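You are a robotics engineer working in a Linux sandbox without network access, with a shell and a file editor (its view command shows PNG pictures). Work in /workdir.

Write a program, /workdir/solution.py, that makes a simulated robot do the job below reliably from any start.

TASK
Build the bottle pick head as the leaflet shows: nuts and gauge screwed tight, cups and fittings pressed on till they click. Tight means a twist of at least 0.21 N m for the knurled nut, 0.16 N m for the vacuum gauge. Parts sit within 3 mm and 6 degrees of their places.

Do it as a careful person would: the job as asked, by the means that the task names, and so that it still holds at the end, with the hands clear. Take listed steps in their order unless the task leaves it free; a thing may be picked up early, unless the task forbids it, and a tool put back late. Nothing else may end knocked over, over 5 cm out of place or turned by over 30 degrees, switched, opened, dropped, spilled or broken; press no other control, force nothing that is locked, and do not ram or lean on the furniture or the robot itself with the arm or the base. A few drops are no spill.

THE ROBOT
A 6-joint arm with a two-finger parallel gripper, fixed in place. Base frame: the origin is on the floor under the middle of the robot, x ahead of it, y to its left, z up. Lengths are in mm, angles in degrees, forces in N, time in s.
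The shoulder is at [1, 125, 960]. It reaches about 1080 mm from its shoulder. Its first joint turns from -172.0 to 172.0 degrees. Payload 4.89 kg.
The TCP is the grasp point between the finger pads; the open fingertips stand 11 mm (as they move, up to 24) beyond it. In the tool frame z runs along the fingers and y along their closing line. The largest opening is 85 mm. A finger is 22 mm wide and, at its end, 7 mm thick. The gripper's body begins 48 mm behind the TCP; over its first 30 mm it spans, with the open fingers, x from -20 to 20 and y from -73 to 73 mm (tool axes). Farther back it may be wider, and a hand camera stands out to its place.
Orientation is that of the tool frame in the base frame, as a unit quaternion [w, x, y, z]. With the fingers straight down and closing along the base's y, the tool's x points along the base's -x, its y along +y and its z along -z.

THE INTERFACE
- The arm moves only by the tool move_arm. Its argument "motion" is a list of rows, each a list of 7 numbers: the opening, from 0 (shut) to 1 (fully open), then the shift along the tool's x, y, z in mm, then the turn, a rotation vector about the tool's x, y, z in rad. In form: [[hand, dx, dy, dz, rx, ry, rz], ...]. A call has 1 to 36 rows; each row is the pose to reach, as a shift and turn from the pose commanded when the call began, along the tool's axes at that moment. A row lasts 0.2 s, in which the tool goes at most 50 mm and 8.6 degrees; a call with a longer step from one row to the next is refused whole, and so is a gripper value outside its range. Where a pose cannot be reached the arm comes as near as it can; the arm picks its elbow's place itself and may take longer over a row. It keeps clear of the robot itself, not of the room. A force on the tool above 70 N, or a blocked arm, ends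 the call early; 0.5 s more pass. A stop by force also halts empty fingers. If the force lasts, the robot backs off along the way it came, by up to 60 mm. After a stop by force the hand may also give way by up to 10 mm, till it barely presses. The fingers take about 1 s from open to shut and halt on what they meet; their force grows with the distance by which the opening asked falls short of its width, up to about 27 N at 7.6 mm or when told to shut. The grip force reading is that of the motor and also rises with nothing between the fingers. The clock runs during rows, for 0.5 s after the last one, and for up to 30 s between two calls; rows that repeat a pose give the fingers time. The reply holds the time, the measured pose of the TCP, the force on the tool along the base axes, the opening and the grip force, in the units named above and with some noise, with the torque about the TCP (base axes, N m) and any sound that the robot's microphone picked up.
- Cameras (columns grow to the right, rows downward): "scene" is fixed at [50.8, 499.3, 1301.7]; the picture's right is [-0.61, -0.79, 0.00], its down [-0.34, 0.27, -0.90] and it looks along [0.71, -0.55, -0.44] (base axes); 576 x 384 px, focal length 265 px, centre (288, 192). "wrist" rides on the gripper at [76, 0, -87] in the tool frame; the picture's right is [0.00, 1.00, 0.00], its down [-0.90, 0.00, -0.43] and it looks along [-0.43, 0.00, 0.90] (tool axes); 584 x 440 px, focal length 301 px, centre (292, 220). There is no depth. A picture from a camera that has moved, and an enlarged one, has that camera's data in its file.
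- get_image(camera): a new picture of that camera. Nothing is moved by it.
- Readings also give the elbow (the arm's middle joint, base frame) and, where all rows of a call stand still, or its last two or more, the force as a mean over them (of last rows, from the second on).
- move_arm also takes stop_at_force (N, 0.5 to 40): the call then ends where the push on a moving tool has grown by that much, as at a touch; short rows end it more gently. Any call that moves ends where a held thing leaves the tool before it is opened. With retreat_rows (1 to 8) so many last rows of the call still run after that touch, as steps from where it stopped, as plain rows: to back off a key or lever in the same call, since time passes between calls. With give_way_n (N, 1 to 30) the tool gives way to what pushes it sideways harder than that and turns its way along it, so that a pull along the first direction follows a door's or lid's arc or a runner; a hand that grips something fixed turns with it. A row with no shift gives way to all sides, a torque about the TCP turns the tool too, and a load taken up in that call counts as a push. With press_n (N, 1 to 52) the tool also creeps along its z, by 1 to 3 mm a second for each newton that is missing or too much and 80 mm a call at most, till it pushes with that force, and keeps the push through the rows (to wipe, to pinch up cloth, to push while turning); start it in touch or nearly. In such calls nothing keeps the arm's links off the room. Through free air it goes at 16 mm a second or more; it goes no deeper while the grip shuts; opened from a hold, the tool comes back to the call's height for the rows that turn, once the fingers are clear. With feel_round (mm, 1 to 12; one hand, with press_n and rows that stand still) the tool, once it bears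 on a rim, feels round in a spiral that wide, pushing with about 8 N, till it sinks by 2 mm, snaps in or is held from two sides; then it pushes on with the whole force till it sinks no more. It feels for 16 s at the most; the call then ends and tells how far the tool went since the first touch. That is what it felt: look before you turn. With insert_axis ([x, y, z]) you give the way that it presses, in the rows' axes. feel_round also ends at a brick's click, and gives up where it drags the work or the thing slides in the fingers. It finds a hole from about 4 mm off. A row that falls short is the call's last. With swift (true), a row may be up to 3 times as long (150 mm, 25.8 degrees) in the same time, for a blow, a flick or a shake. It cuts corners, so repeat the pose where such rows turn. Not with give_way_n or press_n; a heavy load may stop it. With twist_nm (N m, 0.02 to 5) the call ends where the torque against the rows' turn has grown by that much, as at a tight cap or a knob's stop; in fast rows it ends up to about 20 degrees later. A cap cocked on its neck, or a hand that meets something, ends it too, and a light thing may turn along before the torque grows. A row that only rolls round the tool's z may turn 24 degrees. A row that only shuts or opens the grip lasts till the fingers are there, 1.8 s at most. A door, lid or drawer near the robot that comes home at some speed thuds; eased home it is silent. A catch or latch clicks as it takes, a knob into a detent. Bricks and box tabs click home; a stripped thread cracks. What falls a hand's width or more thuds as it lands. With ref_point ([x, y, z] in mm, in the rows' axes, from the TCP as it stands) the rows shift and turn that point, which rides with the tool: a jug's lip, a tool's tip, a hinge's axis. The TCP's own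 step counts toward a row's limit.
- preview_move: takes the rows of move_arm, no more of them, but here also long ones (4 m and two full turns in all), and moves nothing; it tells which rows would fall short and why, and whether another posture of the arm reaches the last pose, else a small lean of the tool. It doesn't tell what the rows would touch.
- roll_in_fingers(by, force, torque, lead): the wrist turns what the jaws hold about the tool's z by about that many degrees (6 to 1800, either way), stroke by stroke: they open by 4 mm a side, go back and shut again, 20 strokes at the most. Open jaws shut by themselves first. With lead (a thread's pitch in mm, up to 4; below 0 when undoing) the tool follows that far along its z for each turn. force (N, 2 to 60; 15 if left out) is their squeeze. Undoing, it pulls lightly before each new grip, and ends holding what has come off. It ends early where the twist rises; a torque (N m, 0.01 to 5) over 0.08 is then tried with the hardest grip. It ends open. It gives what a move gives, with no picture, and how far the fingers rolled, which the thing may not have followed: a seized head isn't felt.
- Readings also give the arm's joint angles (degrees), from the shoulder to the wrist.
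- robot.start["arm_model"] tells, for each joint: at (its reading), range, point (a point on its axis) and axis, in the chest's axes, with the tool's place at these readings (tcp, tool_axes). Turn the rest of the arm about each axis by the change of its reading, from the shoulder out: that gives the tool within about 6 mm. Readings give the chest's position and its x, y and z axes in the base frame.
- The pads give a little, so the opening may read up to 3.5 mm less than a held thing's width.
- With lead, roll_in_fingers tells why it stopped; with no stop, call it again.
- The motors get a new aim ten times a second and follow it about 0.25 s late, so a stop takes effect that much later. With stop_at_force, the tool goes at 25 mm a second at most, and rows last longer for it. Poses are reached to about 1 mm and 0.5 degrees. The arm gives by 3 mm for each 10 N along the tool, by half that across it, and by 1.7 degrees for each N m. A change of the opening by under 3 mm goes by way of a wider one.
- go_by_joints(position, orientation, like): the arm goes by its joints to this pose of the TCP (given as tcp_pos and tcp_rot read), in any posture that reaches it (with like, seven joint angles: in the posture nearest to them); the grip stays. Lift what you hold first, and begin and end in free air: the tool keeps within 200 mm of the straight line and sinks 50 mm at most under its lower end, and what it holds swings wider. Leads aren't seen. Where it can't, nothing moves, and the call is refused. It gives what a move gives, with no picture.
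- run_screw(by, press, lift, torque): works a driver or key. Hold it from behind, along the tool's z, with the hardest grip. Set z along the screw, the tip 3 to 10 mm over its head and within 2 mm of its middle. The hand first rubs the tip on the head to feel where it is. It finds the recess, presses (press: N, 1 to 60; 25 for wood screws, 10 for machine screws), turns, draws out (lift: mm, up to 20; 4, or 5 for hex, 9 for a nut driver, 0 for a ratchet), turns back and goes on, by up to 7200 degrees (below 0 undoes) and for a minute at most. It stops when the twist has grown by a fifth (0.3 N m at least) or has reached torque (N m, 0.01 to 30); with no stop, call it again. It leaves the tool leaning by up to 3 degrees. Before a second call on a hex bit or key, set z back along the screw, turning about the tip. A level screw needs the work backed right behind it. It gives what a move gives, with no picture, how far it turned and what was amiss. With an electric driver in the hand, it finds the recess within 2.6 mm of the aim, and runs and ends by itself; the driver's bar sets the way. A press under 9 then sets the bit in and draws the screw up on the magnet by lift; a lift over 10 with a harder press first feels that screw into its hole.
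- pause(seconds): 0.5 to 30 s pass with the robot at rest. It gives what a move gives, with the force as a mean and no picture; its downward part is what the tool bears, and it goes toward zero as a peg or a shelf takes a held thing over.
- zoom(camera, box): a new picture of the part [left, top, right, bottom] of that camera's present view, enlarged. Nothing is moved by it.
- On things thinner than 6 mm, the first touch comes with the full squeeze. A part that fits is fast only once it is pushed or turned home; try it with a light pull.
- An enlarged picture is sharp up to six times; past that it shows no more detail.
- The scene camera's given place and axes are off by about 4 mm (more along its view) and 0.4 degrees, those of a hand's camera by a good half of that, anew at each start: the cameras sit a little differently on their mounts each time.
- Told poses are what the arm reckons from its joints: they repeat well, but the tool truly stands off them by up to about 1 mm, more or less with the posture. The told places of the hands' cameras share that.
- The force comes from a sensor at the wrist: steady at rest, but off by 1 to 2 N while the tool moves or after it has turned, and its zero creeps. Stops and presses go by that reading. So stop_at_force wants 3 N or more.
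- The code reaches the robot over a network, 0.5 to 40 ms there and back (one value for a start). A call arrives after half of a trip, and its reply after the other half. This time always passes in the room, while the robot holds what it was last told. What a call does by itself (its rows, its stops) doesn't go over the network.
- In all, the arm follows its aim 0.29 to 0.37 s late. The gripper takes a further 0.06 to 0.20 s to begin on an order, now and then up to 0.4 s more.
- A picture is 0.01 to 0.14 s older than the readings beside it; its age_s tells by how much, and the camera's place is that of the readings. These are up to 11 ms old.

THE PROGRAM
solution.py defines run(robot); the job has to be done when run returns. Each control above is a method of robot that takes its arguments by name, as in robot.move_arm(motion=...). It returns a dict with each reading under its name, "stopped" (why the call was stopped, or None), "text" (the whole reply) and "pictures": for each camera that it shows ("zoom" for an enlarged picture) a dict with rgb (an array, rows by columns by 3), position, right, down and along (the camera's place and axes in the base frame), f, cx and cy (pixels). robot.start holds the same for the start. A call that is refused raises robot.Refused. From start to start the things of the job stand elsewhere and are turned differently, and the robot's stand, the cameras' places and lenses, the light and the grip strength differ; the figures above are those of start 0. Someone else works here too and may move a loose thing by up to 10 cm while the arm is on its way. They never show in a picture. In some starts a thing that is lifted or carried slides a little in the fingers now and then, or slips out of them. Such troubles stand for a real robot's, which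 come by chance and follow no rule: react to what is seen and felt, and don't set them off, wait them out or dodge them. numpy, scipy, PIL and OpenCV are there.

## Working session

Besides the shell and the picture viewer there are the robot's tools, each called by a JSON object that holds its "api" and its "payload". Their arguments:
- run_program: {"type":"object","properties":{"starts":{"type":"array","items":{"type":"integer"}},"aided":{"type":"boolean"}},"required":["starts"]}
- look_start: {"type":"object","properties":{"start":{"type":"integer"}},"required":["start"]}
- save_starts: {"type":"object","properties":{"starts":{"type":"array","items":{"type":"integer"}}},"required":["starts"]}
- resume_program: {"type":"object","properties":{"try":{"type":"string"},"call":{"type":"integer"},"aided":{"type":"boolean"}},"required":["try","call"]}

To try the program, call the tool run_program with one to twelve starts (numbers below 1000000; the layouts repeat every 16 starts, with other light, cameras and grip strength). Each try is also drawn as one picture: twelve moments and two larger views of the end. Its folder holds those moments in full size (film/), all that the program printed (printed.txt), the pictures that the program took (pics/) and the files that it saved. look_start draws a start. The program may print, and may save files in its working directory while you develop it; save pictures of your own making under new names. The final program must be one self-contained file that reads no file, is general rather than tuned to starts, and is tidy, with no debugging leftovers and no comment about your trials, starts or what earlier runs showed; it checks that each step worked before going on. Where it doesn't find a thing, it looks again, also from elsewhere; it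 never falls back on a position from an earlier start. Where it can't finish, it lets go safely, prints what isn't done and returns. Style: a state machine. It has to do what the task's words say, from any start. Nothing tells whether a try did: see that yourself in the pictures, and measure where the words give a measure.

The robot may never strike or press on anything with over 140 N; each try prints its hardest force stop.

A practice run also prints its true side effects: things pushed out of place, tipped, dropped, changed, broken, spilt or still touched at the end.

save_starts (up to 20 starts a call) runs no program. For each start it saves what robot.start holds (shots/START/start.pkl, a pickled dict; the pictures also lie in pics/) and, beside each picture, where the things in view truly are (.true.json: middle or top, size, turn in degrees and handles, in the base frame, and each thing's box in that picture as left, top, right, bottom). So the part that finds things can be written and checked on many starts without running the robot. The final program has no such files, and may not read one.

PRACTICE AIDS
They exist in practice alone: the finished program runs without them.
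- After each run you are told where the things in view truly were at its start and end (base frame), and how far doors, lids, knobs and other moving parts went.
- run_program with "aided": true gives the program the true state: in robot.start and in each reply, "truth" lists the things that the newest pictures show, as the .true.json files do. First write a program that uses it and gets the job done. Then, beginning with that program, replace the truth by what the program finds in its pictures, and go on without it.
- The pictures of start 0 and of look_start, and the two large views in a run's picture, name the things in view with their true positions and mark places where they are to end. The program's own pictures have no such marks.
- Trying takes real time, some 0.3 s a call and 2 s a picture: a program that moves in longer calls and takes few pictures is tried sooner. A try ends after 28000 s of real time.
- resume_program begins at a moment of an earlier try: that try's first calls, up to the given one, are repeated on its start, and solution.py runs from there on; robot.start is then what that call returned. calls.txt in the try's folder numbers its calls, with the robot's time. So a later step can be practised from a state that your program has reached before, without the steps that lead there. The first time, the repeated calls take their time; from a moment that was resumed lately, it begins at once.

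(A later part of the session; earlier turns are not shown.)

```bash
cd /workdir && ls && wc -l src/*.py
```

```text
build.sh
dev
lg
old
pics
runs
shots
sm
solution.py
src
start0
tb
tmp
   253 src/a_core.py
   333 src/b_shapes.py
   422 src/c_vision.py
   159 src/d_bench.py
   380 src/e_plan.py
   275 src/f_skills.py
   279 src/g_job.py
  2101 total
```

```bash
cd /workdir && cat src/g_job.py
```

```text
# ----------------------------------------------------------------- the job

# Bearings at which the manifold is looked for.
BEARINGS = (15, 55, -30, -70, 90, 35, -10, -50, 75)
# Views that calibrate the camera: ring, yaw, slope, distance and angle off the fingers' line.
RING_VIEWS = ((0, 0, 20, 330, 20), (1, 0, 20, 330, 20), (1, 0, 8, 190, 30), (1, 110, 28, 190, 28), (1, 0, 28, 190, 28),
              (0, 0, 0, 190, 0), (0, 0, 48, 210, 32), (0, -110, 28, 190, 28))
# Views of the bench: u, v, yaw and slope.  The second round is for things that the first one missed.
SURVEY_ROUNDS = (
    [(-70, v, 0, 24) for v in (-450, -225, 0, 225, 450)] + [(130, v, -90, 16) for v in (400, 80, -240)]
    + [(130, v, 90, 16) for v in (-400, -80, 240)],
    [(250, 450, 0, 35), (0, 330, -40, 45), (90, 110, -125, 35), (-20, 60, 0, 52), (220, 0, 0, 35),
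     (-20, -60, 20, 50), (90, -110, 125, 35), (0, -330, 40, 45), (250, -450, 0, 35)])
# The same for a search round a place.
SEARCH_VIEWS = ((0, 20, -115, 30), (-20, 0, -35, 30), (-20, 0, 35, 30), (0, -20, 115, 30))
MOST_TRIES = 13


class State(enum.Enum):
    FIND = enum.auto()
    CALIBRATE = enum.auto()
    SURVEY = enum.auto()
    SEARCH = enum.auto()
    CHOOSE = enum.auto()
    LOOK = enum.auto()
    PLAN = enum.auto()
    SHOVE = enum.auto()
    PICK = enum.auto()
    PUT = enum.auto()
    CHECK = enum.auto()
    TIGHTEN = enum.auto()
    RECOVER = enum.auto()
    REVIEW = enum.auto()
    FINISH = enum.auto()


class Job:
    """The state machine: each state is the method of its name, which returns the next state."""

    def __init__(self, robot):
        self.robot, self.arm = robot, Arm(robot)
        self.eye = Eye(robot, self.arm)
        self.rings = self.bench = self.hand = self.planner = None
        self.seat = None    # the seat that is next to be filled
        self.thing = None   # the part that is being dealt with
        self.stance = None  # from where it is taken
        self.goal = None    # the seat to which it goes, on the manifold or on the table
        self.aside = False  # whether it is only moved out of the way
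        self.scene = None   # the place where that part was last known to be
        self.troubles = 0

    def run(self):
        state = State.FIND
        while state:
            try:
                state = getattr(self, state.name.lower())()
            except Exception as trouble:  # whatever it is, the hand must be freed safely
                print(f"{state.name.lower()}: {trouble}")
                self.troubles += 1
                self.scene = self.arm.pose.p if state is State.PUT else self.scene
                state = None if state is State.FINISH else State.RECOVER if self.troubles < 40 else State.FINISH
        self.report()

    def find(self):
        """Sweeps the camera over the room in front till it sees the manifold's two rings."""
        arm, height = self.arm, self.arm.base[2] - 168
        arm.opening = FULL_OPENING
        arm.move(arm.aim.shifted(max(height + 310 - arm.aim.p[2], 0) * Z), settle=0)
        for bearing in BEARINGS:
            centre = level(arm.base) + 640 * direction(bearing) + height * Z
            arm.move(*arm.sweep(vantage(centre, bearing, 24, 480, 12), 38))
            self.rings = find_rings(self.eye.overview(), centre)
            if self.rings is not None:
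                return State.CALIBRATE
        return State.FINISH

    def calibrate(self):
        """Looks at the rings from several sides, to learn where the manifold is and how the camera sits."""
        arm, eye, sightings, offsets = self.arm, self.eye, [], []
        self.set_up_bench()
        for ring, yaw, slope, distance, off in RING_VIEWS:
            bearing = heading(self.rings[ring] - arm.base) - 10
            self.hand.look_from(vantage(self.rings[ring], bearing + yaw, slope, distance, off), floor=110)
            for which in (0, 1) if distance > 300 else (ring,):
                view = eye.close_up(self.rings[which], 65)
                pixel = ring_pixel(view, self.rings[which], red=bool(which))
                offsets.append(view.tool.p - arm.pose.p)
                sightings += [(view, which, pixel)] * (pixel is not None)
            eye.mount, self.rings = adjust(sightings, self.rings)
        if len(sightings) < len(RING_VIEWS) or abs(norm(self.rings[0] - self.rings[1]) - PORT_SPACING) > 1.5:
            raise Trouble("the manifold's rings were not seen well")
        arm.rebase(np.mean(offsets, 0))
        self.set_up_bench()
        return State.SURVEY

    def set_up_bench(self):
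        blue, red = self.rings
        self.bench = Bench(Pose((blue + red) / 2 - RING_HEIGHT * Z, turn(Z, heading(blue - red) - 90)))
        self.hand = Hand(self.robot, self.arm, self.eye, self.bench)
        self.planner, self.scene = self.hand.planner, self.bench.frame.p

    def shoot(self, shots, distance):
        """Pictures of places on the table."""
        frame, views = self.bench.frame, []
        for u, v, yaw, slope in shots:
            target = frame.out([u, v, TABLE])
            pose = vantage(target, heading(frame.R[:, 0]) + yaw, slope, distance, 12)
            self.hand.look_from(self.planner.within_reach(pose, target), floor=distance / 3)
            views += self.eye.overview()
        return views

    def survey(self):
        """Looks over the whole bench and finds everything on it anew."""
        bench, views = self.bench, []
        bench.loose = []
        for shots in SURVEY_ROUNDS:
            views += self.shoot(shots, 440)
            self.eye.learn_grey(views)
            bench.furnish(views)
            self.confirm(bench.finds(views, bench.frame.p, 620))
            if bench.complete:
                break
        return State.CHOOSE

    def search(self):
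        """Looks for a part that has gone astray round the place where it was last."""
        bench, (u, v, _) = self.bench, self.bench.frame.into(self.scene)
        views = self.shoot([(u + du, v + dv, yaw, slope) for du, dv, yaw, slope in SEARCH_VIEWS], 360)
        self.confirm(bench.finds(views, self.scene, 170))
        return State.CHOOSE if bench.complete else State.SURVEY

    def confirm(self, finds):
        """Takes the best finds of each kind as the loose parts, after a close look at the doubtful ones."""
        bench = self.bench
        for thing in finds:
            if bench.missing(thing.kind) > 0:
                thing = thing if thing.score > SURELY_SEEN - 0.08 else self.hand.examine(thing)
                bench.loose += distinct([thing] if thing else [], bench.loose + bench.fitted)

    def choose(self):
        """Picks the next seat and a part for it."""
        self.seat = next((seat for seat in self.bench.seats if not seat.done), None)
        if not self.seat or self.seat.tries >= MOST_TRIES:
            return State.FINISH
        self.seat.tries += 1
        if self.seat.filled:
            return State.CHECK
        parts = [thing for thing in self.bench.loose if thing.kind is self.seat.kind]
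        if not parts:
            self.seat.tries += 3
            return State.SURVEY
        self.thing, self.aside = min(parts, key=lambda thing: norm(thing.pose.p - self.arm.aim.p)), False
        return State.LOOK

    def look(self):
        """Makes sure of the part's pose just before it is taken."""
        thing = self.thing
        self.scene, self.thing = thing.pose.p, self.hand.examine(thing)
        self.bench.loose.remove(thing)
        if not self.thing:
            raise Trouble(f"the {thing.kind.name} is no longer where it was")
        self.bench.loose.append(self.thing)
        return State.PLAN

    def plan(self):
        """Decides whether the part goes to its seat, or to a free place first, or another one must make way."""
        thing, others = self.thing, [other for other in self.bench.loose if other is not self.thing]
        plan = self.planner.errand(thing, None if self.aside else self.seat)
        if plan:
            in_way = riders(thing, others)
        else:
            others = [other for other in others if other.kind is not BAR]
            plan = self.planner.errand(thing, None if self.aside else self.seat, others)
            if not plan:
                return State.SHOVE
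            in_way = [other for other in others if self.planner.touches(plan[0], other)]
        for other in in_way:
            if not self.aside and self.planner.errand(other, None):
                self.thing, self.aside = other, True
                return State.LOOK
        self.stance, self.goal = plan
        return State.PICK

    def shove(self):
        """Pushes a part that lies in a tight place out of it."""
        shove = self.planner.shove(self.thing)
        if not shove:
            raise Trouble(f"the fingers cannot get at the {self.thing.kind.name}")
        self.scene = self.thing.pose.p + shove.shift
        self.hand.shove(self.thing, shove)
        return State.SEARCH

    def pick(self):
        self.hand.pick(self.thing, self.stance)
        return State.PUT

    def put(self):
        self.set_down(self.goal)
        return State.CHECK if self.goal is self.seat else State.CHOOSE

    def set_down(self, seat):
        stance = self.hand.put(seat)
        if seat is self.seat:
            seat.filled = True
        else:
            self.bench.loose.append(Thing(seat.kind, stance.pose @ stance.hold.pose))
            self.planner.failed += [stance.pose] * bool(seat.part.tilt > 1)
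        self.hand.let_go(stance.opening, stance.hold.reach)

    def inspect(self, seat):
        """Looks whether a part sits on a seat; one that is there but does not sit right counts as loose."""
        self.thing = self.hand.examine(seat.part, seated=True)
        seat.filled = bool(self.thing and seat.holds(self.thing))
        if self.thing and not seat.filled:
            self.bench.loose.append(self.thing)

    def check(self):
        self.scene = self.seat.pose.p
        self.inspect(self.seat)
        if not self.seat.filled:
            raise Trouble(f"the {self.seat.kind.name} did not stay on its seat")
        return State.CHOOSE if self.seat.done else State.TIGHTEN

    def tighten(self):
        """Screws the part down, and looks whether it has reached the end of its thread."""
        seat = self.seat
        twisted = self.hand.tighten(seat, self.thing)
        home = Thing(seat.kind, seat.pose.shifted(-seat.thread[0] * Z))
        part = self.hand.examine(home, seated=True)
        seat.tight = bool(twisted and part and norm(part.pose.p - home.pose.p) < 2)
        return State.CHOOSE

    def recover(self):
        """Gets the hand free and empty after a trouble."""
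        if not self.hand or self.eye.grey is None:
            return State.FIND
        self.free_hand()
        return State.REVIEW if self.seat else State.SURVEY

    def review(self):
        """Looks whether a lost part has fallen onto a seat, or a spring off one."""
        bench = self.bench
        for seat in bench.seats:
            if not seat.filled and bench.missing(seat.kind) > 0 and seat.within(35, self.scene):
                self.inspect(seat)
        for seat in bench.exposed_springs():
            if seat.within(110, self.scene) or seat.within(5, self.seat.pose.p):
                self.inspect(seat)
        if not bench.complete:
            return State.SEARCH
        return State.CHOOSE if self.seat.tries % 4 else State.SURVEY

    def free_hand(self):
        arm, hand = self.arm, self.hand
        if hand.hold:
            try:
                return hand.unload()
            finally:
                self.scene = arm.pose.p
        if arm.opening < arm.width - 2:
            arm.grip(min(arm.width + 8, FULL_OPENING))
        arm.move(arm.drawn_in(arm.aim.at(0, 0, -45)), step=5, stop_at_force=15)

    def finish(self):
        """Leaves the hand empty and well above the work."""
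        if self.hand:
            self.free_hand()
            above = self.bench.frame.out([-90, 0, 260])
            self.hand.travel(Pose(above, tool_axes(heading(above - self.arm.base))), floor=150)

    def report(self):
        left = [seat.kind.name for seat in self.bench.seats if not seat.done] if self.bench else ["no manifold found"]
        print("Not done: " + ", ".join(left) if left else "The pick head is built.")


def run(robot):
    Job(robot).run()
```

```bash
cd /workdir && cat src/f_skills.py src/e_plan.py
```

```text
# -------------------------------------------------------------- the skills

CARRY_HEIGHT = 22


class Eye:
    """Takes enlarged pictures with the wrist camera."""

    def __init__(self, robot, arm):
        self.robot, self.arm = robot, arm
        self.mount, self.grey = np.zeros(6), None
        self.lens = View(robot.get_image(camera="wrist")["pictures"]["wrist"], self.mount, None, arm.width)

    def zoom(self, middle, half, *scene):
        box_ = [int(round(v)) for v in (*(middle - half), *(middle + half))]
        picture = self.robot.zoom(camera="wrist", box=box_)["pictures"]["zoom"]
        return View(picture, self.mount, self.grey, self.arm.width, *scene)

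    def overview(self):
        """Two pictures that cover the part of the view that is clear of the fingers."""
        size = self.lens.size
        return [self.zoom(size * [across, 0.29], size * 0.29) for across in (0.29, 0.71)]

    def learn_grey(self, views):
        """Takes the table's colour from some views of it."""
        self.grey = np.median([view.rgb[::8, ::8] for view in views], (0, 1, 2))
        for view in views:
            view.grey = self.grey

    def close_up(self, point, span, screens=()):
        local, size = CAMERA.into(self.arm.pose.into(point)), self.lens.size
        half = size / 2 / np.clip(size[1] * local[2] / (self.lens.f * span), 1.2, 6)
        return self.zoom(np.clip(self.lens.pixels(local), half, size - half), half, screens, local[2])


def fineness(views, point):
    """How closely edges can be expected to match in some views."""
    return max(0.25, 0.7 / min(view.scale(point) for view in views))


def refit(thing, views, freedom, shifts=np.zeros((1, 3)), frame=np.eye(3), rank=lambda find: find.score):
    """A thing's pose drawn onto its edges in some views, starting from where it should be or beside that."""
    fit = Fit(thing.kind, views, thing.pose.p + shifts, [thing.pose.R] * len(shifts))
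    tolerance = fineness(views, thing.pose.p)
    fit.refine(np.geomspace(min(3 * max(freedom[:3]), 2), tolerance, 8), freedom, frame)
    return max(fit.things(tolerance), key=rank)


class Hand:
    """Looks at parts, takes them, sets them down and tightens them."""

    def __init__(self, robot, arm, eye, bench):
        self.robot, self.arm, self.eye, self.bench = robot, arm, eye, bench
        self.planner = Planner(arm, bench)
        self.hold = None

    def check_grip(self):
        if self.hold and self.arm.width < min(self.hold.width - 8, 7):
            kind, self.hold = self.hold.kind, None
            raise Trouble(f"the {kind.name} slipped out of the fingers")

    def move(self, *goals, **options):
        """Moves through free air, and makes sure of having arrived."""
        arm, goal = self.arm, goals[-1]
        stopped = arm.move(*goals, **options)["stopped"]
        if not stopped and arm.pose.near(goal, 12) and not arm.pose.near(goal, 3):
            stopped = arm.move(goal, step=4, stop_at_force=10)["stopped"]
        if stopped and self.hold:
            arm.grip(0)
        self.check_grip()
        if not arm.pose.near(goal, 3.5):
            raise Trouble(f"the arm did not get where it should ({stopped or 'out of reach'})")

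    def travel(self, goal, floor=45):
        """Goes to a pose over everything on the bench; a part is carried low and round things where that can be."""
        arm, planner, hold, table = self.arm, self.planner, self.hold, self.bench.frame.p[2] + TABLE
        skin = gripper_skin(round(max(arm.opening, arm.width)), 8)
        skin, step = (np.vstack([skin, hold.skin]), 20) if hold else (skin, 40)
        via = planner.detour(goal, hold) if hold and hold.kind is not BAR else ()
        route = via and planner.route(goal, skin, step, 12, table + CARRY_HEIGHT, via)
        if not route or not all(map(arm.reaches, route)):
            route = planner.route(goal, skin, step, 12, table + (CARRY_HEIGHT if hold else floor))
        self.move(*route, step=1.24 * step)

    def look_from(self, pose, floor=45):
        """Goes to a pose for a picture, which tells as much if the arm falls a little short."""
        try:
            self.travel(pose, floor)
        except Trouble:
            if self.arm.reply["stopped"] and "force" in self.arm.reply["stopped"]:
                raise

    def examine(self, thing, seated=False):
        """A thing's pose from close pictures of it, or None if it isn't there."""
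        kind, centre, views, found = thing.kind, thing.pose.p, [], None
        screens = self.bench.solids([thing])
        for pose in self.planner.vantages(thing, 3):
            self.look_from(pose)
            views.append(self.eye.close_up(centre, min(2 * kind.size + 45, 260), screens))
            if len(views) < 2:
                continue
            finds = [refit(thing, views, (5, 5, 5, 12, 12, 12), np.arange(-3, 13, 3)[:, None] * Z)]
            if not seated and kind is not BAR:
                finds += find_parts(kind, views, self.bench.spots(kind, centre, 14), fineness(views, centre), 80)
            found = max(finds, key=lambda find, solids=Solids(screens): merit(find, solids))
            if found.score > SURELY_SEEN:
                break
        if found and found.score > SEEN:
            return found
        self.bench.refuted.append(thing)
        return None

    def glance(self, thing):
        """Makes sure from where the hand is that a thing is still there; gives how far off it is seen."""
        view = self.eye.close_up(thing.pose.p, 2 * thing.kind.size + 35, self.bench.solids([thing]))
        if view.locate(view.eye.into(thing.skin))[2].mean() < 0.6:
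            return np.zeros(3)
        seen = refit(thing, [view], (0.4, 0.4, 0.2, 0.3, 0.3, 0.3))
        if seen.score < FAINTLY_SEEN:
            raise Trouble(f"the {thing.kind.name} seems to have moved")
        return seen.pose.p - thing.pose.p

    def pick(self, thing, stance):
        arm, kind, goal, hold = self.arm, thing.kind, stance.pose, stance.hold
        self.planner.failed.append(goal)
        arm.opening = stance.opening
        self.travel(stance.before)
        goal = goal.shifted(self.glance(thing))
        self.move(goal.at(0, 0, 8 - hold.reach), goal, step=4, stop_at_force=6)
        pose = arm.pose.inverse @ goal @ hold.pose
        arm.grip(0)
        if not (6 if hold.askew else hold.width - 4.5) < arm.width < hold.width + 2.5:
            arm.grip(stance.opening)
            raise Trouble(f"the fingers did not close on the {kind.name} as they should")
        self.hold = Hold(kind, Pose(pose.p * [1, 0, 1], hold.pose.R), askew=hold.askew)
        self.bench.loose.remove(thing)
        free = goal.shifted(self.planner.way_out(stance, thing))
        self.move(free.shifted(2 * Z), free.shifted(20 * Z), step=4, settle=0, stop_at_force=15)
        self.planner.failed.pop()

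    def shove(self, thing, shove):
        arm, end = self.arm, shove.pose.shifted(shove.shift)
        self.planner.failed.append(shove.pose)
        arm.grip(0)
        self.travel(shove.before)
        self.bench.loose.remove(thing)
        self.move(shove.pose, step=4, stop_at_force=6)
        if shove.on_top:
            arm.move(*[shove.pose] * 6, end, step=3, press_n=8)
        else:
            arm.move(end, step=4, stop_at_force=10)
        self.bench.push_rest(thing, level(arm.pose.p - shove.pose.p))
        clear = arm.aim.shifted(-4 * unit(shove.shift)).at(0, 0, -4)
        self.move(clear, clear.at(0, 0, -36), step=5)

    def see_hold(self):
        """Measures how the held part sits in the fingers, and tells whether it has slid."""
        def support(find):
            gap = fingers.gap(find.skin).min()
            return find.score * ramp(gap, 1.5, 0.3) * ramp(gap + width / 25, -1.3, -0.7)

        def belief(find):
            shift, swung = norm(find.pose.p - part.pose.p), angle(find.pose.axis, part.pose.axis)
            return support(find) * (1 - firm * shift / 120 - swung / 130)

        def best_of(fit):
            fit.refine(np.geomspace(2, 0.25, 8), (4, 1.5, 4, 3, 8, 3), tool.R)
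            return max(fit.things(0.25), key=belief)

        kind, old, width = self.hold.kind, self.hold.pose, self.arm.width
        view = self.eye.close_up(self.arm.pose.out(old.p), 2 * kind.size + 35, self.bench.solids())
        view.held_width, firm = width, width > self.hold.width - 3.5
        tool, part, fingers = view.tool, Thing(kind, view.tool @ old), Solids(view.fingers)
        still = refit(part, [view], (0.4, 0.3, 0.15, 0.7, 2, 0.7), frame=tool.R)
        shifts = lattice(range(-16, 17, 4), [0], range(-12, 29, 4)).reshape(-1, 3) @ tool.R.T
        turned = [tool @ old.turned(turn(X, skew) @ turn(Y, by), 20 * Z)
                  for by in range(-36, 37, 9) for skew in (0, -7, 7)]
        finds = [best_of(Fit(kind, [view], pose.p + shifts, [pose.R] * len(shifts))) for pose in turned]
        for count in (10, 4, 2):
            poses = [find.pose for find in sorted(finds, key=belief)[-count:]]
            finds = [best_of(Fit(kind, [view], [pose.p], [pose.R]).shaken(120, 3)) for pose in poses]
        moved = max(finds, key=belief)
        across = norm(view.project(moved.skin) - view.project(still.skin)).max() / view.scale(part.pose.p)
        odds = 1.45 if across > (3.2 if kind is SPRING else 1.6) else 2
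        slid = support(moved) > max(odds * support(still) + 0.03, FAINTLY_SEEN)
        if slid or still.score > FAINTLY_SEEN:
            self.hold = Hold(kind, tool.inverse @ (moved if slid else still).pose)
        return slid

    def hover(self, seat):
        """Brings the held part to just above a seat; gives the stance at which it will sit there."""
        for _ in range(3):
            stance = self.planner.setting(self.hold, seat)
            if not stance:
                raise Trouble(f"the {seat.kind.name} sits badly in the fingers")
            self.travel(stance.pose.shifted((seat.depth + CARRY_HEIGHT) * Z))
            if self.hold.askew or not self.see_hold():
                break
        stance.pose, stance.hold = stance.pose @ stance.hold.pose @ self.hold.pose.inverse, self.hold
        goal = stance.pose.shifted((seat.depth + 4) * Z)
        self.move(goal.shifted(10 * Z), goal, step=4, stop_at_force=5)
        if norm(level(self.arm.pose.p - goal.p)) > 0.4:
            self.move(goal.shifted(0.6 * level(goal.p - self.arm.pose.p) - Z))
        return stance

    def lower(self, seat, stance, spiral):
        """Lowers and presses the held part; tells whether it went home."""
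        def short():
            self.check_grip()
            return arm.pose.p[2] - stance.pose.p[2]

        arm = self.arm
        press = dict(press_n=seat.push, feel_round=spiral, insert_axis=(-Z @ arm.aim.R).tolist())
        if seat.clicks:
            if any(arm.follow([arm.aim] * 5, **press).get("heard") and short() < 3 for _ in range(2)):
                return True
            return short() < 2 and bool(arm.move(arm.aim.shifted(4 * Z), step=0.4, stop_at_force=3)["stopped"])
        arm.move(arm.aim.shifted(-(short() + 6) * Z), step=1.7 if seat.depth > 5 else 1, settle=1, stop_at_force=3.5)
        if not seat.push:
            return short() < 3.5
        if short() > 1.8:
            arm.follow([arm.aim] * 5, **press)
        return -3.5 < short() < 2.2 and norm(level(arm.pose.p - stance.pose.p)) < 4.5

    def put(self, seat):
        """Sets the held part on a seat and keeps hold of it; gives the stance at which it sits."""
        for spiral in (2, 3, 4):
            stance = self.hover(seat)
            if self.lower(seat, stance, spiral):
                return stance
            self.planner.failed.append(stance.pose)
            self.move(stance.pose.shifted((seat.depth + CARRY_HEIGHT) * Z), step=4, stop_at_force=15)
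            for spring in self.bench.exposed_springs():
                if spring.within(5, seat.pose.p):
                    self.glance(spring.part)
        raise Trouble(f"the {seat.kind.name} does not go home")

    def unload(self):
        """Sets the held part down on a free place, or leaves it where it is if it sticks."""
        arm = self.arm
        stuck = arm.move(arm.aim.shifted(25 * Z), step=3, stop_at_force=12)["stopped"]
        self.check_grip()
        if not stuck:
            self.see_hold()
            self.travel(self.planner.unloading(self.hold).shifted(35 * Z))
        arm.move(arm.aim.shifted(-60 * Z), step=2, stop_at_force=4)
        self.let_go(min(arm.width + 10, FULL_OPENING), self.hold.reach)

    def let_go(self, opening, reach):
        self.hold = None
        self.arm.grip(opening)
        self.move(self.arm.aim.at(0, 0, -reach), step=8, settle=1)

    def tighten(self, seat, part):
        """Screws down a part that sits on its thread; tells whether the twist rose as asked."""
        arm, (length, pitch, twist) = self.arm, seat.thread
        stroke = 50 if seat.kind is GAUGE else 720
        hold = min((hold for hold in holds_of(seat.kind) if hold.slant < 1), key=lambda hold: hold.cost)
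        home = seat.pose.p + (hold.pose.p[2] - length) * Z
        yaws = heading(self.bench.frame.R[:, 0]) + vec(0, 180)
        yaw = min(yaws, key=lambda yaw: abs(arm.solve(Pose(home, tool_axes(yaw)))[0][5]))
        axes, left = tool_axes(yaw + min(stroke, 120) / 2), part.pose.p[2] - seat.pose.p[2] + length
        arm.opening = hold.width + 10
        self.travel(Pose(home + (left + hold.reach) * Z, axes))
        self.move(Pose(home + left * Z, axes), step=4, stop_at_force=6)
        while True:
            reply = arm.take(self.robot.roll_in_fingers(by=stroke, force=15, torque=twist, lead=pitch))
            left -= pitch * stroke / 360
            if reply["stopped"] or left < -3:
                break
            self.move(*arm.sweep(Pose(home + max(left, 0) * Z, axes), 5), settle=1)
        self.let_go(hold.width + 10, hold.reach + 5)
        return "torque asked" in (reply["stopped"] or "")


# ------------------------------------------------------------- the planner

MOST_LEAN, MOST_SLANT = 62.0, 50.0
OPENING_MARGINS = ((13, 0.0), (7, 2.0))


@dataclass(eq=False)
class Hold:
    """How a part sits in the fingers: its pose in the tool frame, and how poor a grip that is."""
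    kind: object
    pose: Pose
    cost: float = 0.0
    askew: bool = False  # the pads bear on its ends or rims, and it may turn as they close

    @property
    def slant(self):
        return angle(self.pose.axis, -Z)

    @cached_property
    def skin(self):
        return self.pose.out(self.kind.skin)

    @cached_property
    def width(self):
        return round(np.ptp(self.skin[:, 1]) if self.askew else self.kind.width)

    @cached_property
    def reach(self):
        """How far the tool backs off to be clear of the part."""
        return fingertip(self.width) - self.skin[:, 2].min() + 10


@dataclass
class Stance:
    """A pose of the tool at which it takes or leaves a part, and the opening that it has room for there."""
    pose: Pose
    hold: Hold
< truncated lines 315-420 >
...os(min(1, max(-1, -pose.R[2] @ inverse.axis))))
                if lean < MOST_LEAN:
                    yield Stance(pose @ inverse, hold, hold.cost + lean / 25 + (lean / 48) ** 6)

    def room(self, stance, solids):
        """What it costs to come to a stance and work the fingers there; sets the stance's opening."""
        pose, width, way = stance.pose, stance.hold.width, stance.way
        shut, best = solids.gripper_gap([pose], width), np.inf
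        for margin, price in OPENING_MARGINS:
            if shut >= LEAST_GAP and price < best and self.arm.reaches(pose):
                gap = min(shut, solids.gripper_gap(way, width + margin))
                cost = price + 0.5 * max(ROOMY_GAP - gap, 0) ** 2
                if gap >= LEAST_GAP and cost < best:
                    best, stance.opening = cost, width + margin
        return best if best == np.inf else best + self.strain(pose, stance.before, way[-1], pose.shifted(60 * Z))

    def strain(self, *poses):
        """What it costs the arm to work at a pose and to pass through some more; a pose that has failed costs extra."""
        if (not all(map(self.arm.reaches, poses))
                or self.everything.gap([self.arm.links(pose) for pose in poses[:2]]).min() < LINK_RADIUS):
            return np.inf
        tried, joints = sum(poses[0].near(pose, 23) for pose in self.failed), self.arm.solve(poses[0])[0]
        return 6 * tried + 8 * (abs(joints[0]) > 105) + (joints[5] / 160) ** 2

    def around(self, point, without=()):
        """The solids that the gripper could meet at a point."""
        self.everything = Solids(self.bench.solids(without))
        return self.everything.near(point + vec(0, 60, 200)[:, None] * Z, 230)

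    def setting(self, hold, seat, solids=None):
        """The best stance from which to leave a held part on a seat; a lying part must have room to be raised."""
        def extra(stance):
            cost, part = self.room(stance, solids), stance.pose @ hold.pose
            if cost < np.inf and lying:
                kind, yaw = hold.kind, heading(part.axis)
                tips = Pose(part.out((np.mean(kind.zone) - kind.height / 2) * Z) + 11 * Z,
                            tool_axes(yaw, -direction(yaw, 61 if kind.reversible else 50)))
                cost += min(self.room(Stance(tips.at(0, 0, -fingertip(hold.width)), hold, 0), solids), 30)
            return cost

        lying = abs(seat.pose.axis[2]) < 0.99
        poses = [Pose(seat.pose.p, turn(Z, yaw) @ seat.pose.R @ turn(Z, roll))
                 for yaw in hold.kind.rolls for roll in ((0, 180) if lying else (0,))]
        solids = solids or self.around(seat.pose.p)
        return cheapest(self.stances([hold], poses), extra)

    def grasp(self, thing, seats, without=(), choice=holds_of):
        """The best stance from which to take a thing to one of some seats, and that seat."""
        @lru_cache(None)
        def onward(hold):
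            for rank, (seat, there) in enumerate(zip(seats, surroundings)):
                setting = self.setting(hold, seat, there)
                if setting:
                    return setting.cost - hold.cost + rank, seat
            return np.inf, None

        def extra(stance):
            cost = self.room(stance, solids)
            return cost + onward(stance.hold)[0] if cost < np.inf else cost

        solids, *surroundings = (self.around(place.pose.p, [thing, *without]) for place in (thing, *seats))
        axis = thing.pose.axis
        across = np.cross(Z, axis) if abs(axis[2]) < 0.99 else self.bench.frame.R[:, 1]
        axes = thing.pose.R if thing.kind is BAR else upright_axes(axis, across)
        poses = [Pose(thing.pose.p, axes @ turn(Z, roll)) for roll in thing.kind.rolls]
        if thing.kind.reversible:
            poses += [Pose(pose.p, pose.R @ DOWN) for pose in poses]
        holds = [hold for hold in choice(thing.kind) if hold.slant < MOST_SLANT or not all(s.depth for s in seats)]
        best = cheapest(self.stances(holds, poses), extra)
        return best and (best, onward(best.hold)[1])

    def berths(self, thing, tilt):
        """Seats on free places of the table, near a thing, where it can rest at a tilt."""
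        bench, kind = self.bench, thing.kind
        solids = Solids(bench.solids([thing])[1:])
        spots = bench.grid(10)
        free, radius = solids.gap(spots + 15 * Z) - kind.size, norm(level(spots - self.arm.base))
        cost = (norm(spots - thing.pose.p) + 25 * np.maximum(50 - free, 0) + 600 * bench.brink(spots)
                + 4 * np.maximum(abs(radius - 620) - 130, 0))
        axes, seats = bench.frame.R @ turn(Y, tilt), []
        for _ in range(3):
            spot = spots[cost.argmin()]
            cost[norm(spots - spot) < 80] = np.inf
            seats.append(Seat(kind, Pose(spot - (kind.skin @ axes[2]).min() * Z, axes)))
        return seats

    def errand(self, thing, seat, without=()):
        """A stance and a goal for a thing: the seat if that is easy, else a free place where it rests more upright."""
        plans = [(0, self.grasp(thing, [seat], without) if seat else None)]
        for tilt in sorted({0, *thing.kind.rests}):
            detour = 6 + tilt / 9 + (60 if seat and tilt > thing.tilt - 20 else 0)
            if all(not plan or price + plan[0].cost > detour + 3 for price, plan in plans):
                plans.append((detour, self.grasp(thing, self.berths(thing, tilt), without)))
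        best = min(plans, key=lambda pair: pair[0] + pair[1][0].cost if pair[1] else np.inf)[1]
        return best or self.grasp(thing, self.berths(thing, thing.tilt), without, makeshifts_of)

    def unloading(self, hold):
        """A pose of the tool at which a part is down on a free place, if possible as it would rest there."""
        thing = Thing(hold.kind, self.arm.aim @ hold.pose)
        berths = [berth for tilt in sorted({0, *hold.kind.rests}) for berth in self.berths(thing, tilt)]
        stance = next(filter(None, (self.setting(hold, berth) for berth in berths)), None)
        return stance.pose if stance else self.arm.aim.shifted(berths[0].pose.p - thing.pose.p)

    def slides(self, thing):
        """Level shifts that bring a thing to more room, each with its cost; loose things may be pushed along."""
        bench, bottom = self.bench, thing.skin[:, 2].min()
        solids, foot = Solids(bench.solids([thing])), level(thing.pose.p) + bottom * Z
        light = [other for other in bench.loose if other is thing or other.kind is not BAR]
        walls = bench.solids(light, rest=thing.kind is not BAR)
        walls = Solids(solid for solid in walls[1:] if solid.fine_skin[:, 2].max() > bottom + 5)
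        for way in circle(16) @ bench.frame.R.T:
            shifts = np.arange(12, 170, 12)[:, None] * way
            free, alone = (np.minimum.accumulate(some.gap(thing.skin + shifts[:, None] + 3 * Z).min(1)) > -2.8
                           for some in (walls, solids))
            costs = (0.35 * np.maximum(58 - walls.gap(foot + shifts + 25 * Z), 0) + norm(shifts) / 22
                     + solids.gap(foot + shifts) / 4 + 6 * bench.brink(foot + shifts) + 0.2 * np.cumsum(~alone) ** 3)
            if free[1]:
                yield shifts[1 + costs[free][1:].argmin()], costs[free][1:].min()

    def shoves(self, thing, shift, cost):
        """Ways to hold the shut fingers for moving a thing by a shift."""
        kind, skin = thing.kind, thing.skin
        spots = {BAR: np.outer((0, -52, 52, -115, 115), Y), STEM: np.outer((0, -25, 25), Z)}.get(kind, [0 * Z])
        leans = [(0, 0), *itertools.product((22, 40), (0, 90, 180, 270))]
        for spot, yaw, (lean, side) in itertools.product(thing.pose.out(spots), (0, 90, 180, 270), leans):
            axes = tool_axes(heading(shift) + yaw, -direction(heading(shift) + side, lean))
            lowest = (gripper_skin(0, 8) @ axes[2]).min()
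            tips = Pose(level(spot - fingertip(0) * axes[:, 2]) - lowest * Z, axes)
            price = cost + lean / 20 + norm(spot - thing.pose.p) / 25
            for height in (3,) if kind is BAR else (3, 10):
                yield Shove(tips.shifted((skin[:, 2].min() + height) * Z), shift, price + height / 4)
            above = tips.shifted((skin[norm(level(skin - spot)) < 12, 2].max() + 7) * Z)
            if kind is BAR and thing.tilt < 20:
                yield Shove(above, shift, price + lean / 10, on_top=True)
            elif np.ptp(skin[:, 2]) < 22:
                yield Shove(above, 28 * unit(shift), price + lean / 10 + 7, on_top=True)

    def shove(self, thing):
        """The best way to move a thing that the fingers cannot take to where there is more room, or None."""
        def extra(shove):
            if not shove.on_top:
                beside = (shove.pose.shifted(-back * unit(shove.shift)) for back in itertools.count(12, 4))
                shove.pose = next(q for q in beside if own.gripper_gap([q, q.at(0, 0, -20)], 0) > 2.5)
            end, before = shove.pose.shifted(shove.shift), shove.before
            legs = ([shove.pose], [before, before.at(0, 0, 20), before.shifted(40 * Z), end.at(0, 0, -40)],
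                    shove.pose.steps_to(end, 15))
            by_tips = own.gap(shove.pose.out(fingertip(0) * Z)) < 22
            if not by_tips or any(solids.gripper_gap(leg, 0) < LEAST_GAP for leg in legs):
                return np.inf
            return self.strain(shove.pose, end, before, end.at(0, 0, -40))

        solids, own = self.around(thing.pose.p, [thing]), Solids(thing.solids)
        return cheapest((shove for slide in self.slides(thing) for shove in self.shoves(thing, *slide)), extra)

    def way_out(self, stance, thing):
        """The least level shift after which a part that was taken can be lifted past any overhang."""
        def clear(shift):
            trail = [shift / 2 + 2 * Z] + [shift + height * Z for height in range(2, 60, 8)]
            return (solids.gap([thing.skin + step for step in trail]).min() > 0
                    and solids.gripper_gap([stance.pose.shifted(step) for step in trail], stance.hold.width) > 0)

        solids = self.around(thing.pose.p, [thing])
        shifts = [np.zeros(3)] + [length * way for length in (8, 16, 28, 45) for way in circle(12)]
        return next(filter(clear, shifts), shifts[0])

    def touches(self, stance, thing):
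        return Solids(thing.solids).gripper_gap(stance.way, stance.opening) < LEAST_GAP

    def in_free_air(self, pose, terrain):
        """Whether the arm reaches a pose, with the open fingers well above the terrain."""
        return self.arm.reaches(pose) and self.rise(pose, gripper_skin(FULL_OPENING, 8), terrain) < -20

    def within_reach(self, pose, target):
        """A pose swung about a target, toward or away from the robot, till the arm reaches it in free air."""
        terrain, hinge = self.bench.terrain(20), np.cross(target - self.arm.base, Z)
        poses = (pose.turned(turn(hinge, by), target) for by in (0, 8, -8, 16, -16, 24, -24, 32, 40))
        return next((q for q in poses if self.in_free_air(q, terrain)), self.arm.aim)

    def vantages(self, thing, count):
        """Poses near the present one that show a thing from different sides."""
        centre, terrain = thing.pose.p, self.bench.terrain(15)
        solids = Solids(s for s in self.around(centre, [thing]).solids if norm(level(s.pose.p - centre)) > 3)
        marks, choices = thing.skin[::len(thing.skin) // 11] + 2 * Z, []
        for yaw, slope in itertools.product(range(0, 360, 30), (15, 32, 48)):
            for distance in (230, 290, 350):
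                pose = vantage(centre, heading(self.bench.frame.R[:, 0]) + yaw, slope, distance)
                if self.in_free_air(pose, terrain):
                    sight = unit(pose.out(CAMERA.p) - centre)
                    hidden = (solids.gap(marks + np.arange(3, 130, 4)[:, None, None] * sight).min(0) < 0).mean()
                    choices.append((pose, sight, 12 * hidden + abs(slope - 32) / 16 + distance / 60))
                    break
        chosen, yaw = [], self.arm.yaw_of(self.arm.aim)
        for _ in range(min(count, len(choices))):
            costs = [cost + abs(self.arm.yaw_of(pose) - yaw) / 120
                     + sum(max(40 - angle(sight, other), 0) / 3 for _, other, _ in chosen)
                     for pose, sight, cost in choices]
            chosen.append(choices.pop(int(np.argmin(costs))))
            yaw = self.arm.yaw_of(chosen[-1][0])
        return [pose for pose, _, _ in chosen]

    def rise(self, pose, skin, terrain):
        """How far a pose must be raised for a skin on the tool, and the arm's links, to be above the terrain."""
        underside = self.arm.links(pose)[:, None] + LINK_RADIUS * (np.vstack([0.7 * circle(9), 0.25 * circle(3)]) - Z)
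        points = np.vstack([pose.out(skin), *underside])
        return (terrain(points) - points[:, 2]).max()

    def detour(self, goal, hold):
        """Places by way of which a part is carried over open table, where a fall does least harm."""
        arm, bench, ends = self.arm, self.bench, (self.arm.aim, goal)
        points = np.array([end.out(hold.pose.p) for end in ends] + [
            point for point in bench.grid(40)
            if all(arm.reaches(Pose(point + 90 * Z, tool_axes(heading(point), end.axis)), 16) for end in ends)])
        trails, table = np.linspace(points[:, None], points, 18)[1:-1], points[-1, 2]
        harm = (1 + 3 * bench.brink(trails) + ((bench.terrain(hold.kind.width / 2 + 18)(trails) - table) / 22) ** 2
                + 2 * ramp(bench.terrain(60)(trails) - table, 20, 50))
        lengths = norm(level(points[:, None] - points))
        costs = (harm.mean(0) * lengths + 40) * (lengths < 300)
        onward, places, here = dijkstra(costs, indices=1, return_predecessors=True)[1], [], 0
        while onward[here] > 1:
            here = onward[here]
            places.append(points[here])
        return places

    def route(self, goal, skin, step, margin, floor, via=()):
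        """Poses that lead to a goal by way of some places, with a margin over everything and above a floor."""
        start, bare = self.arm.aim, self.bench.terrain(margin)
        across = [start] + self.arm.sweep(goal, step, via)
        rises = [self.rise(q, skin, lambda points: np.maximum(bare(points) + margin, floor)) for q in across]
        heights = np.add(rises if via else np.maximum(rises, 0), [q.p[2] for q in across])
        heights = np.append(maximum_filter1d(heights, 3)[:-1], max(*heights[-2:], goal.p[2]))
        if not via:
            heights = np.minimum(np.maximum.accumulate(heights), np.maximum.accumulate(heights[::-1])[::-1])
        apart = abs(np.subtract.outer(*[np.arange(len(heights))] * 2))
        heights = (heights - (2 if via else 0.7) * step * apart).max(1)
        across = [self.arm.drawn_in(Pose(vec(*q.p[:2], z), q.R)) for q, z in zip(across, heights)]
        return across[:1] * 2 * bool(across[0].p[2] > start.p[2]) + across[1:] + [across[-1], goal]
```

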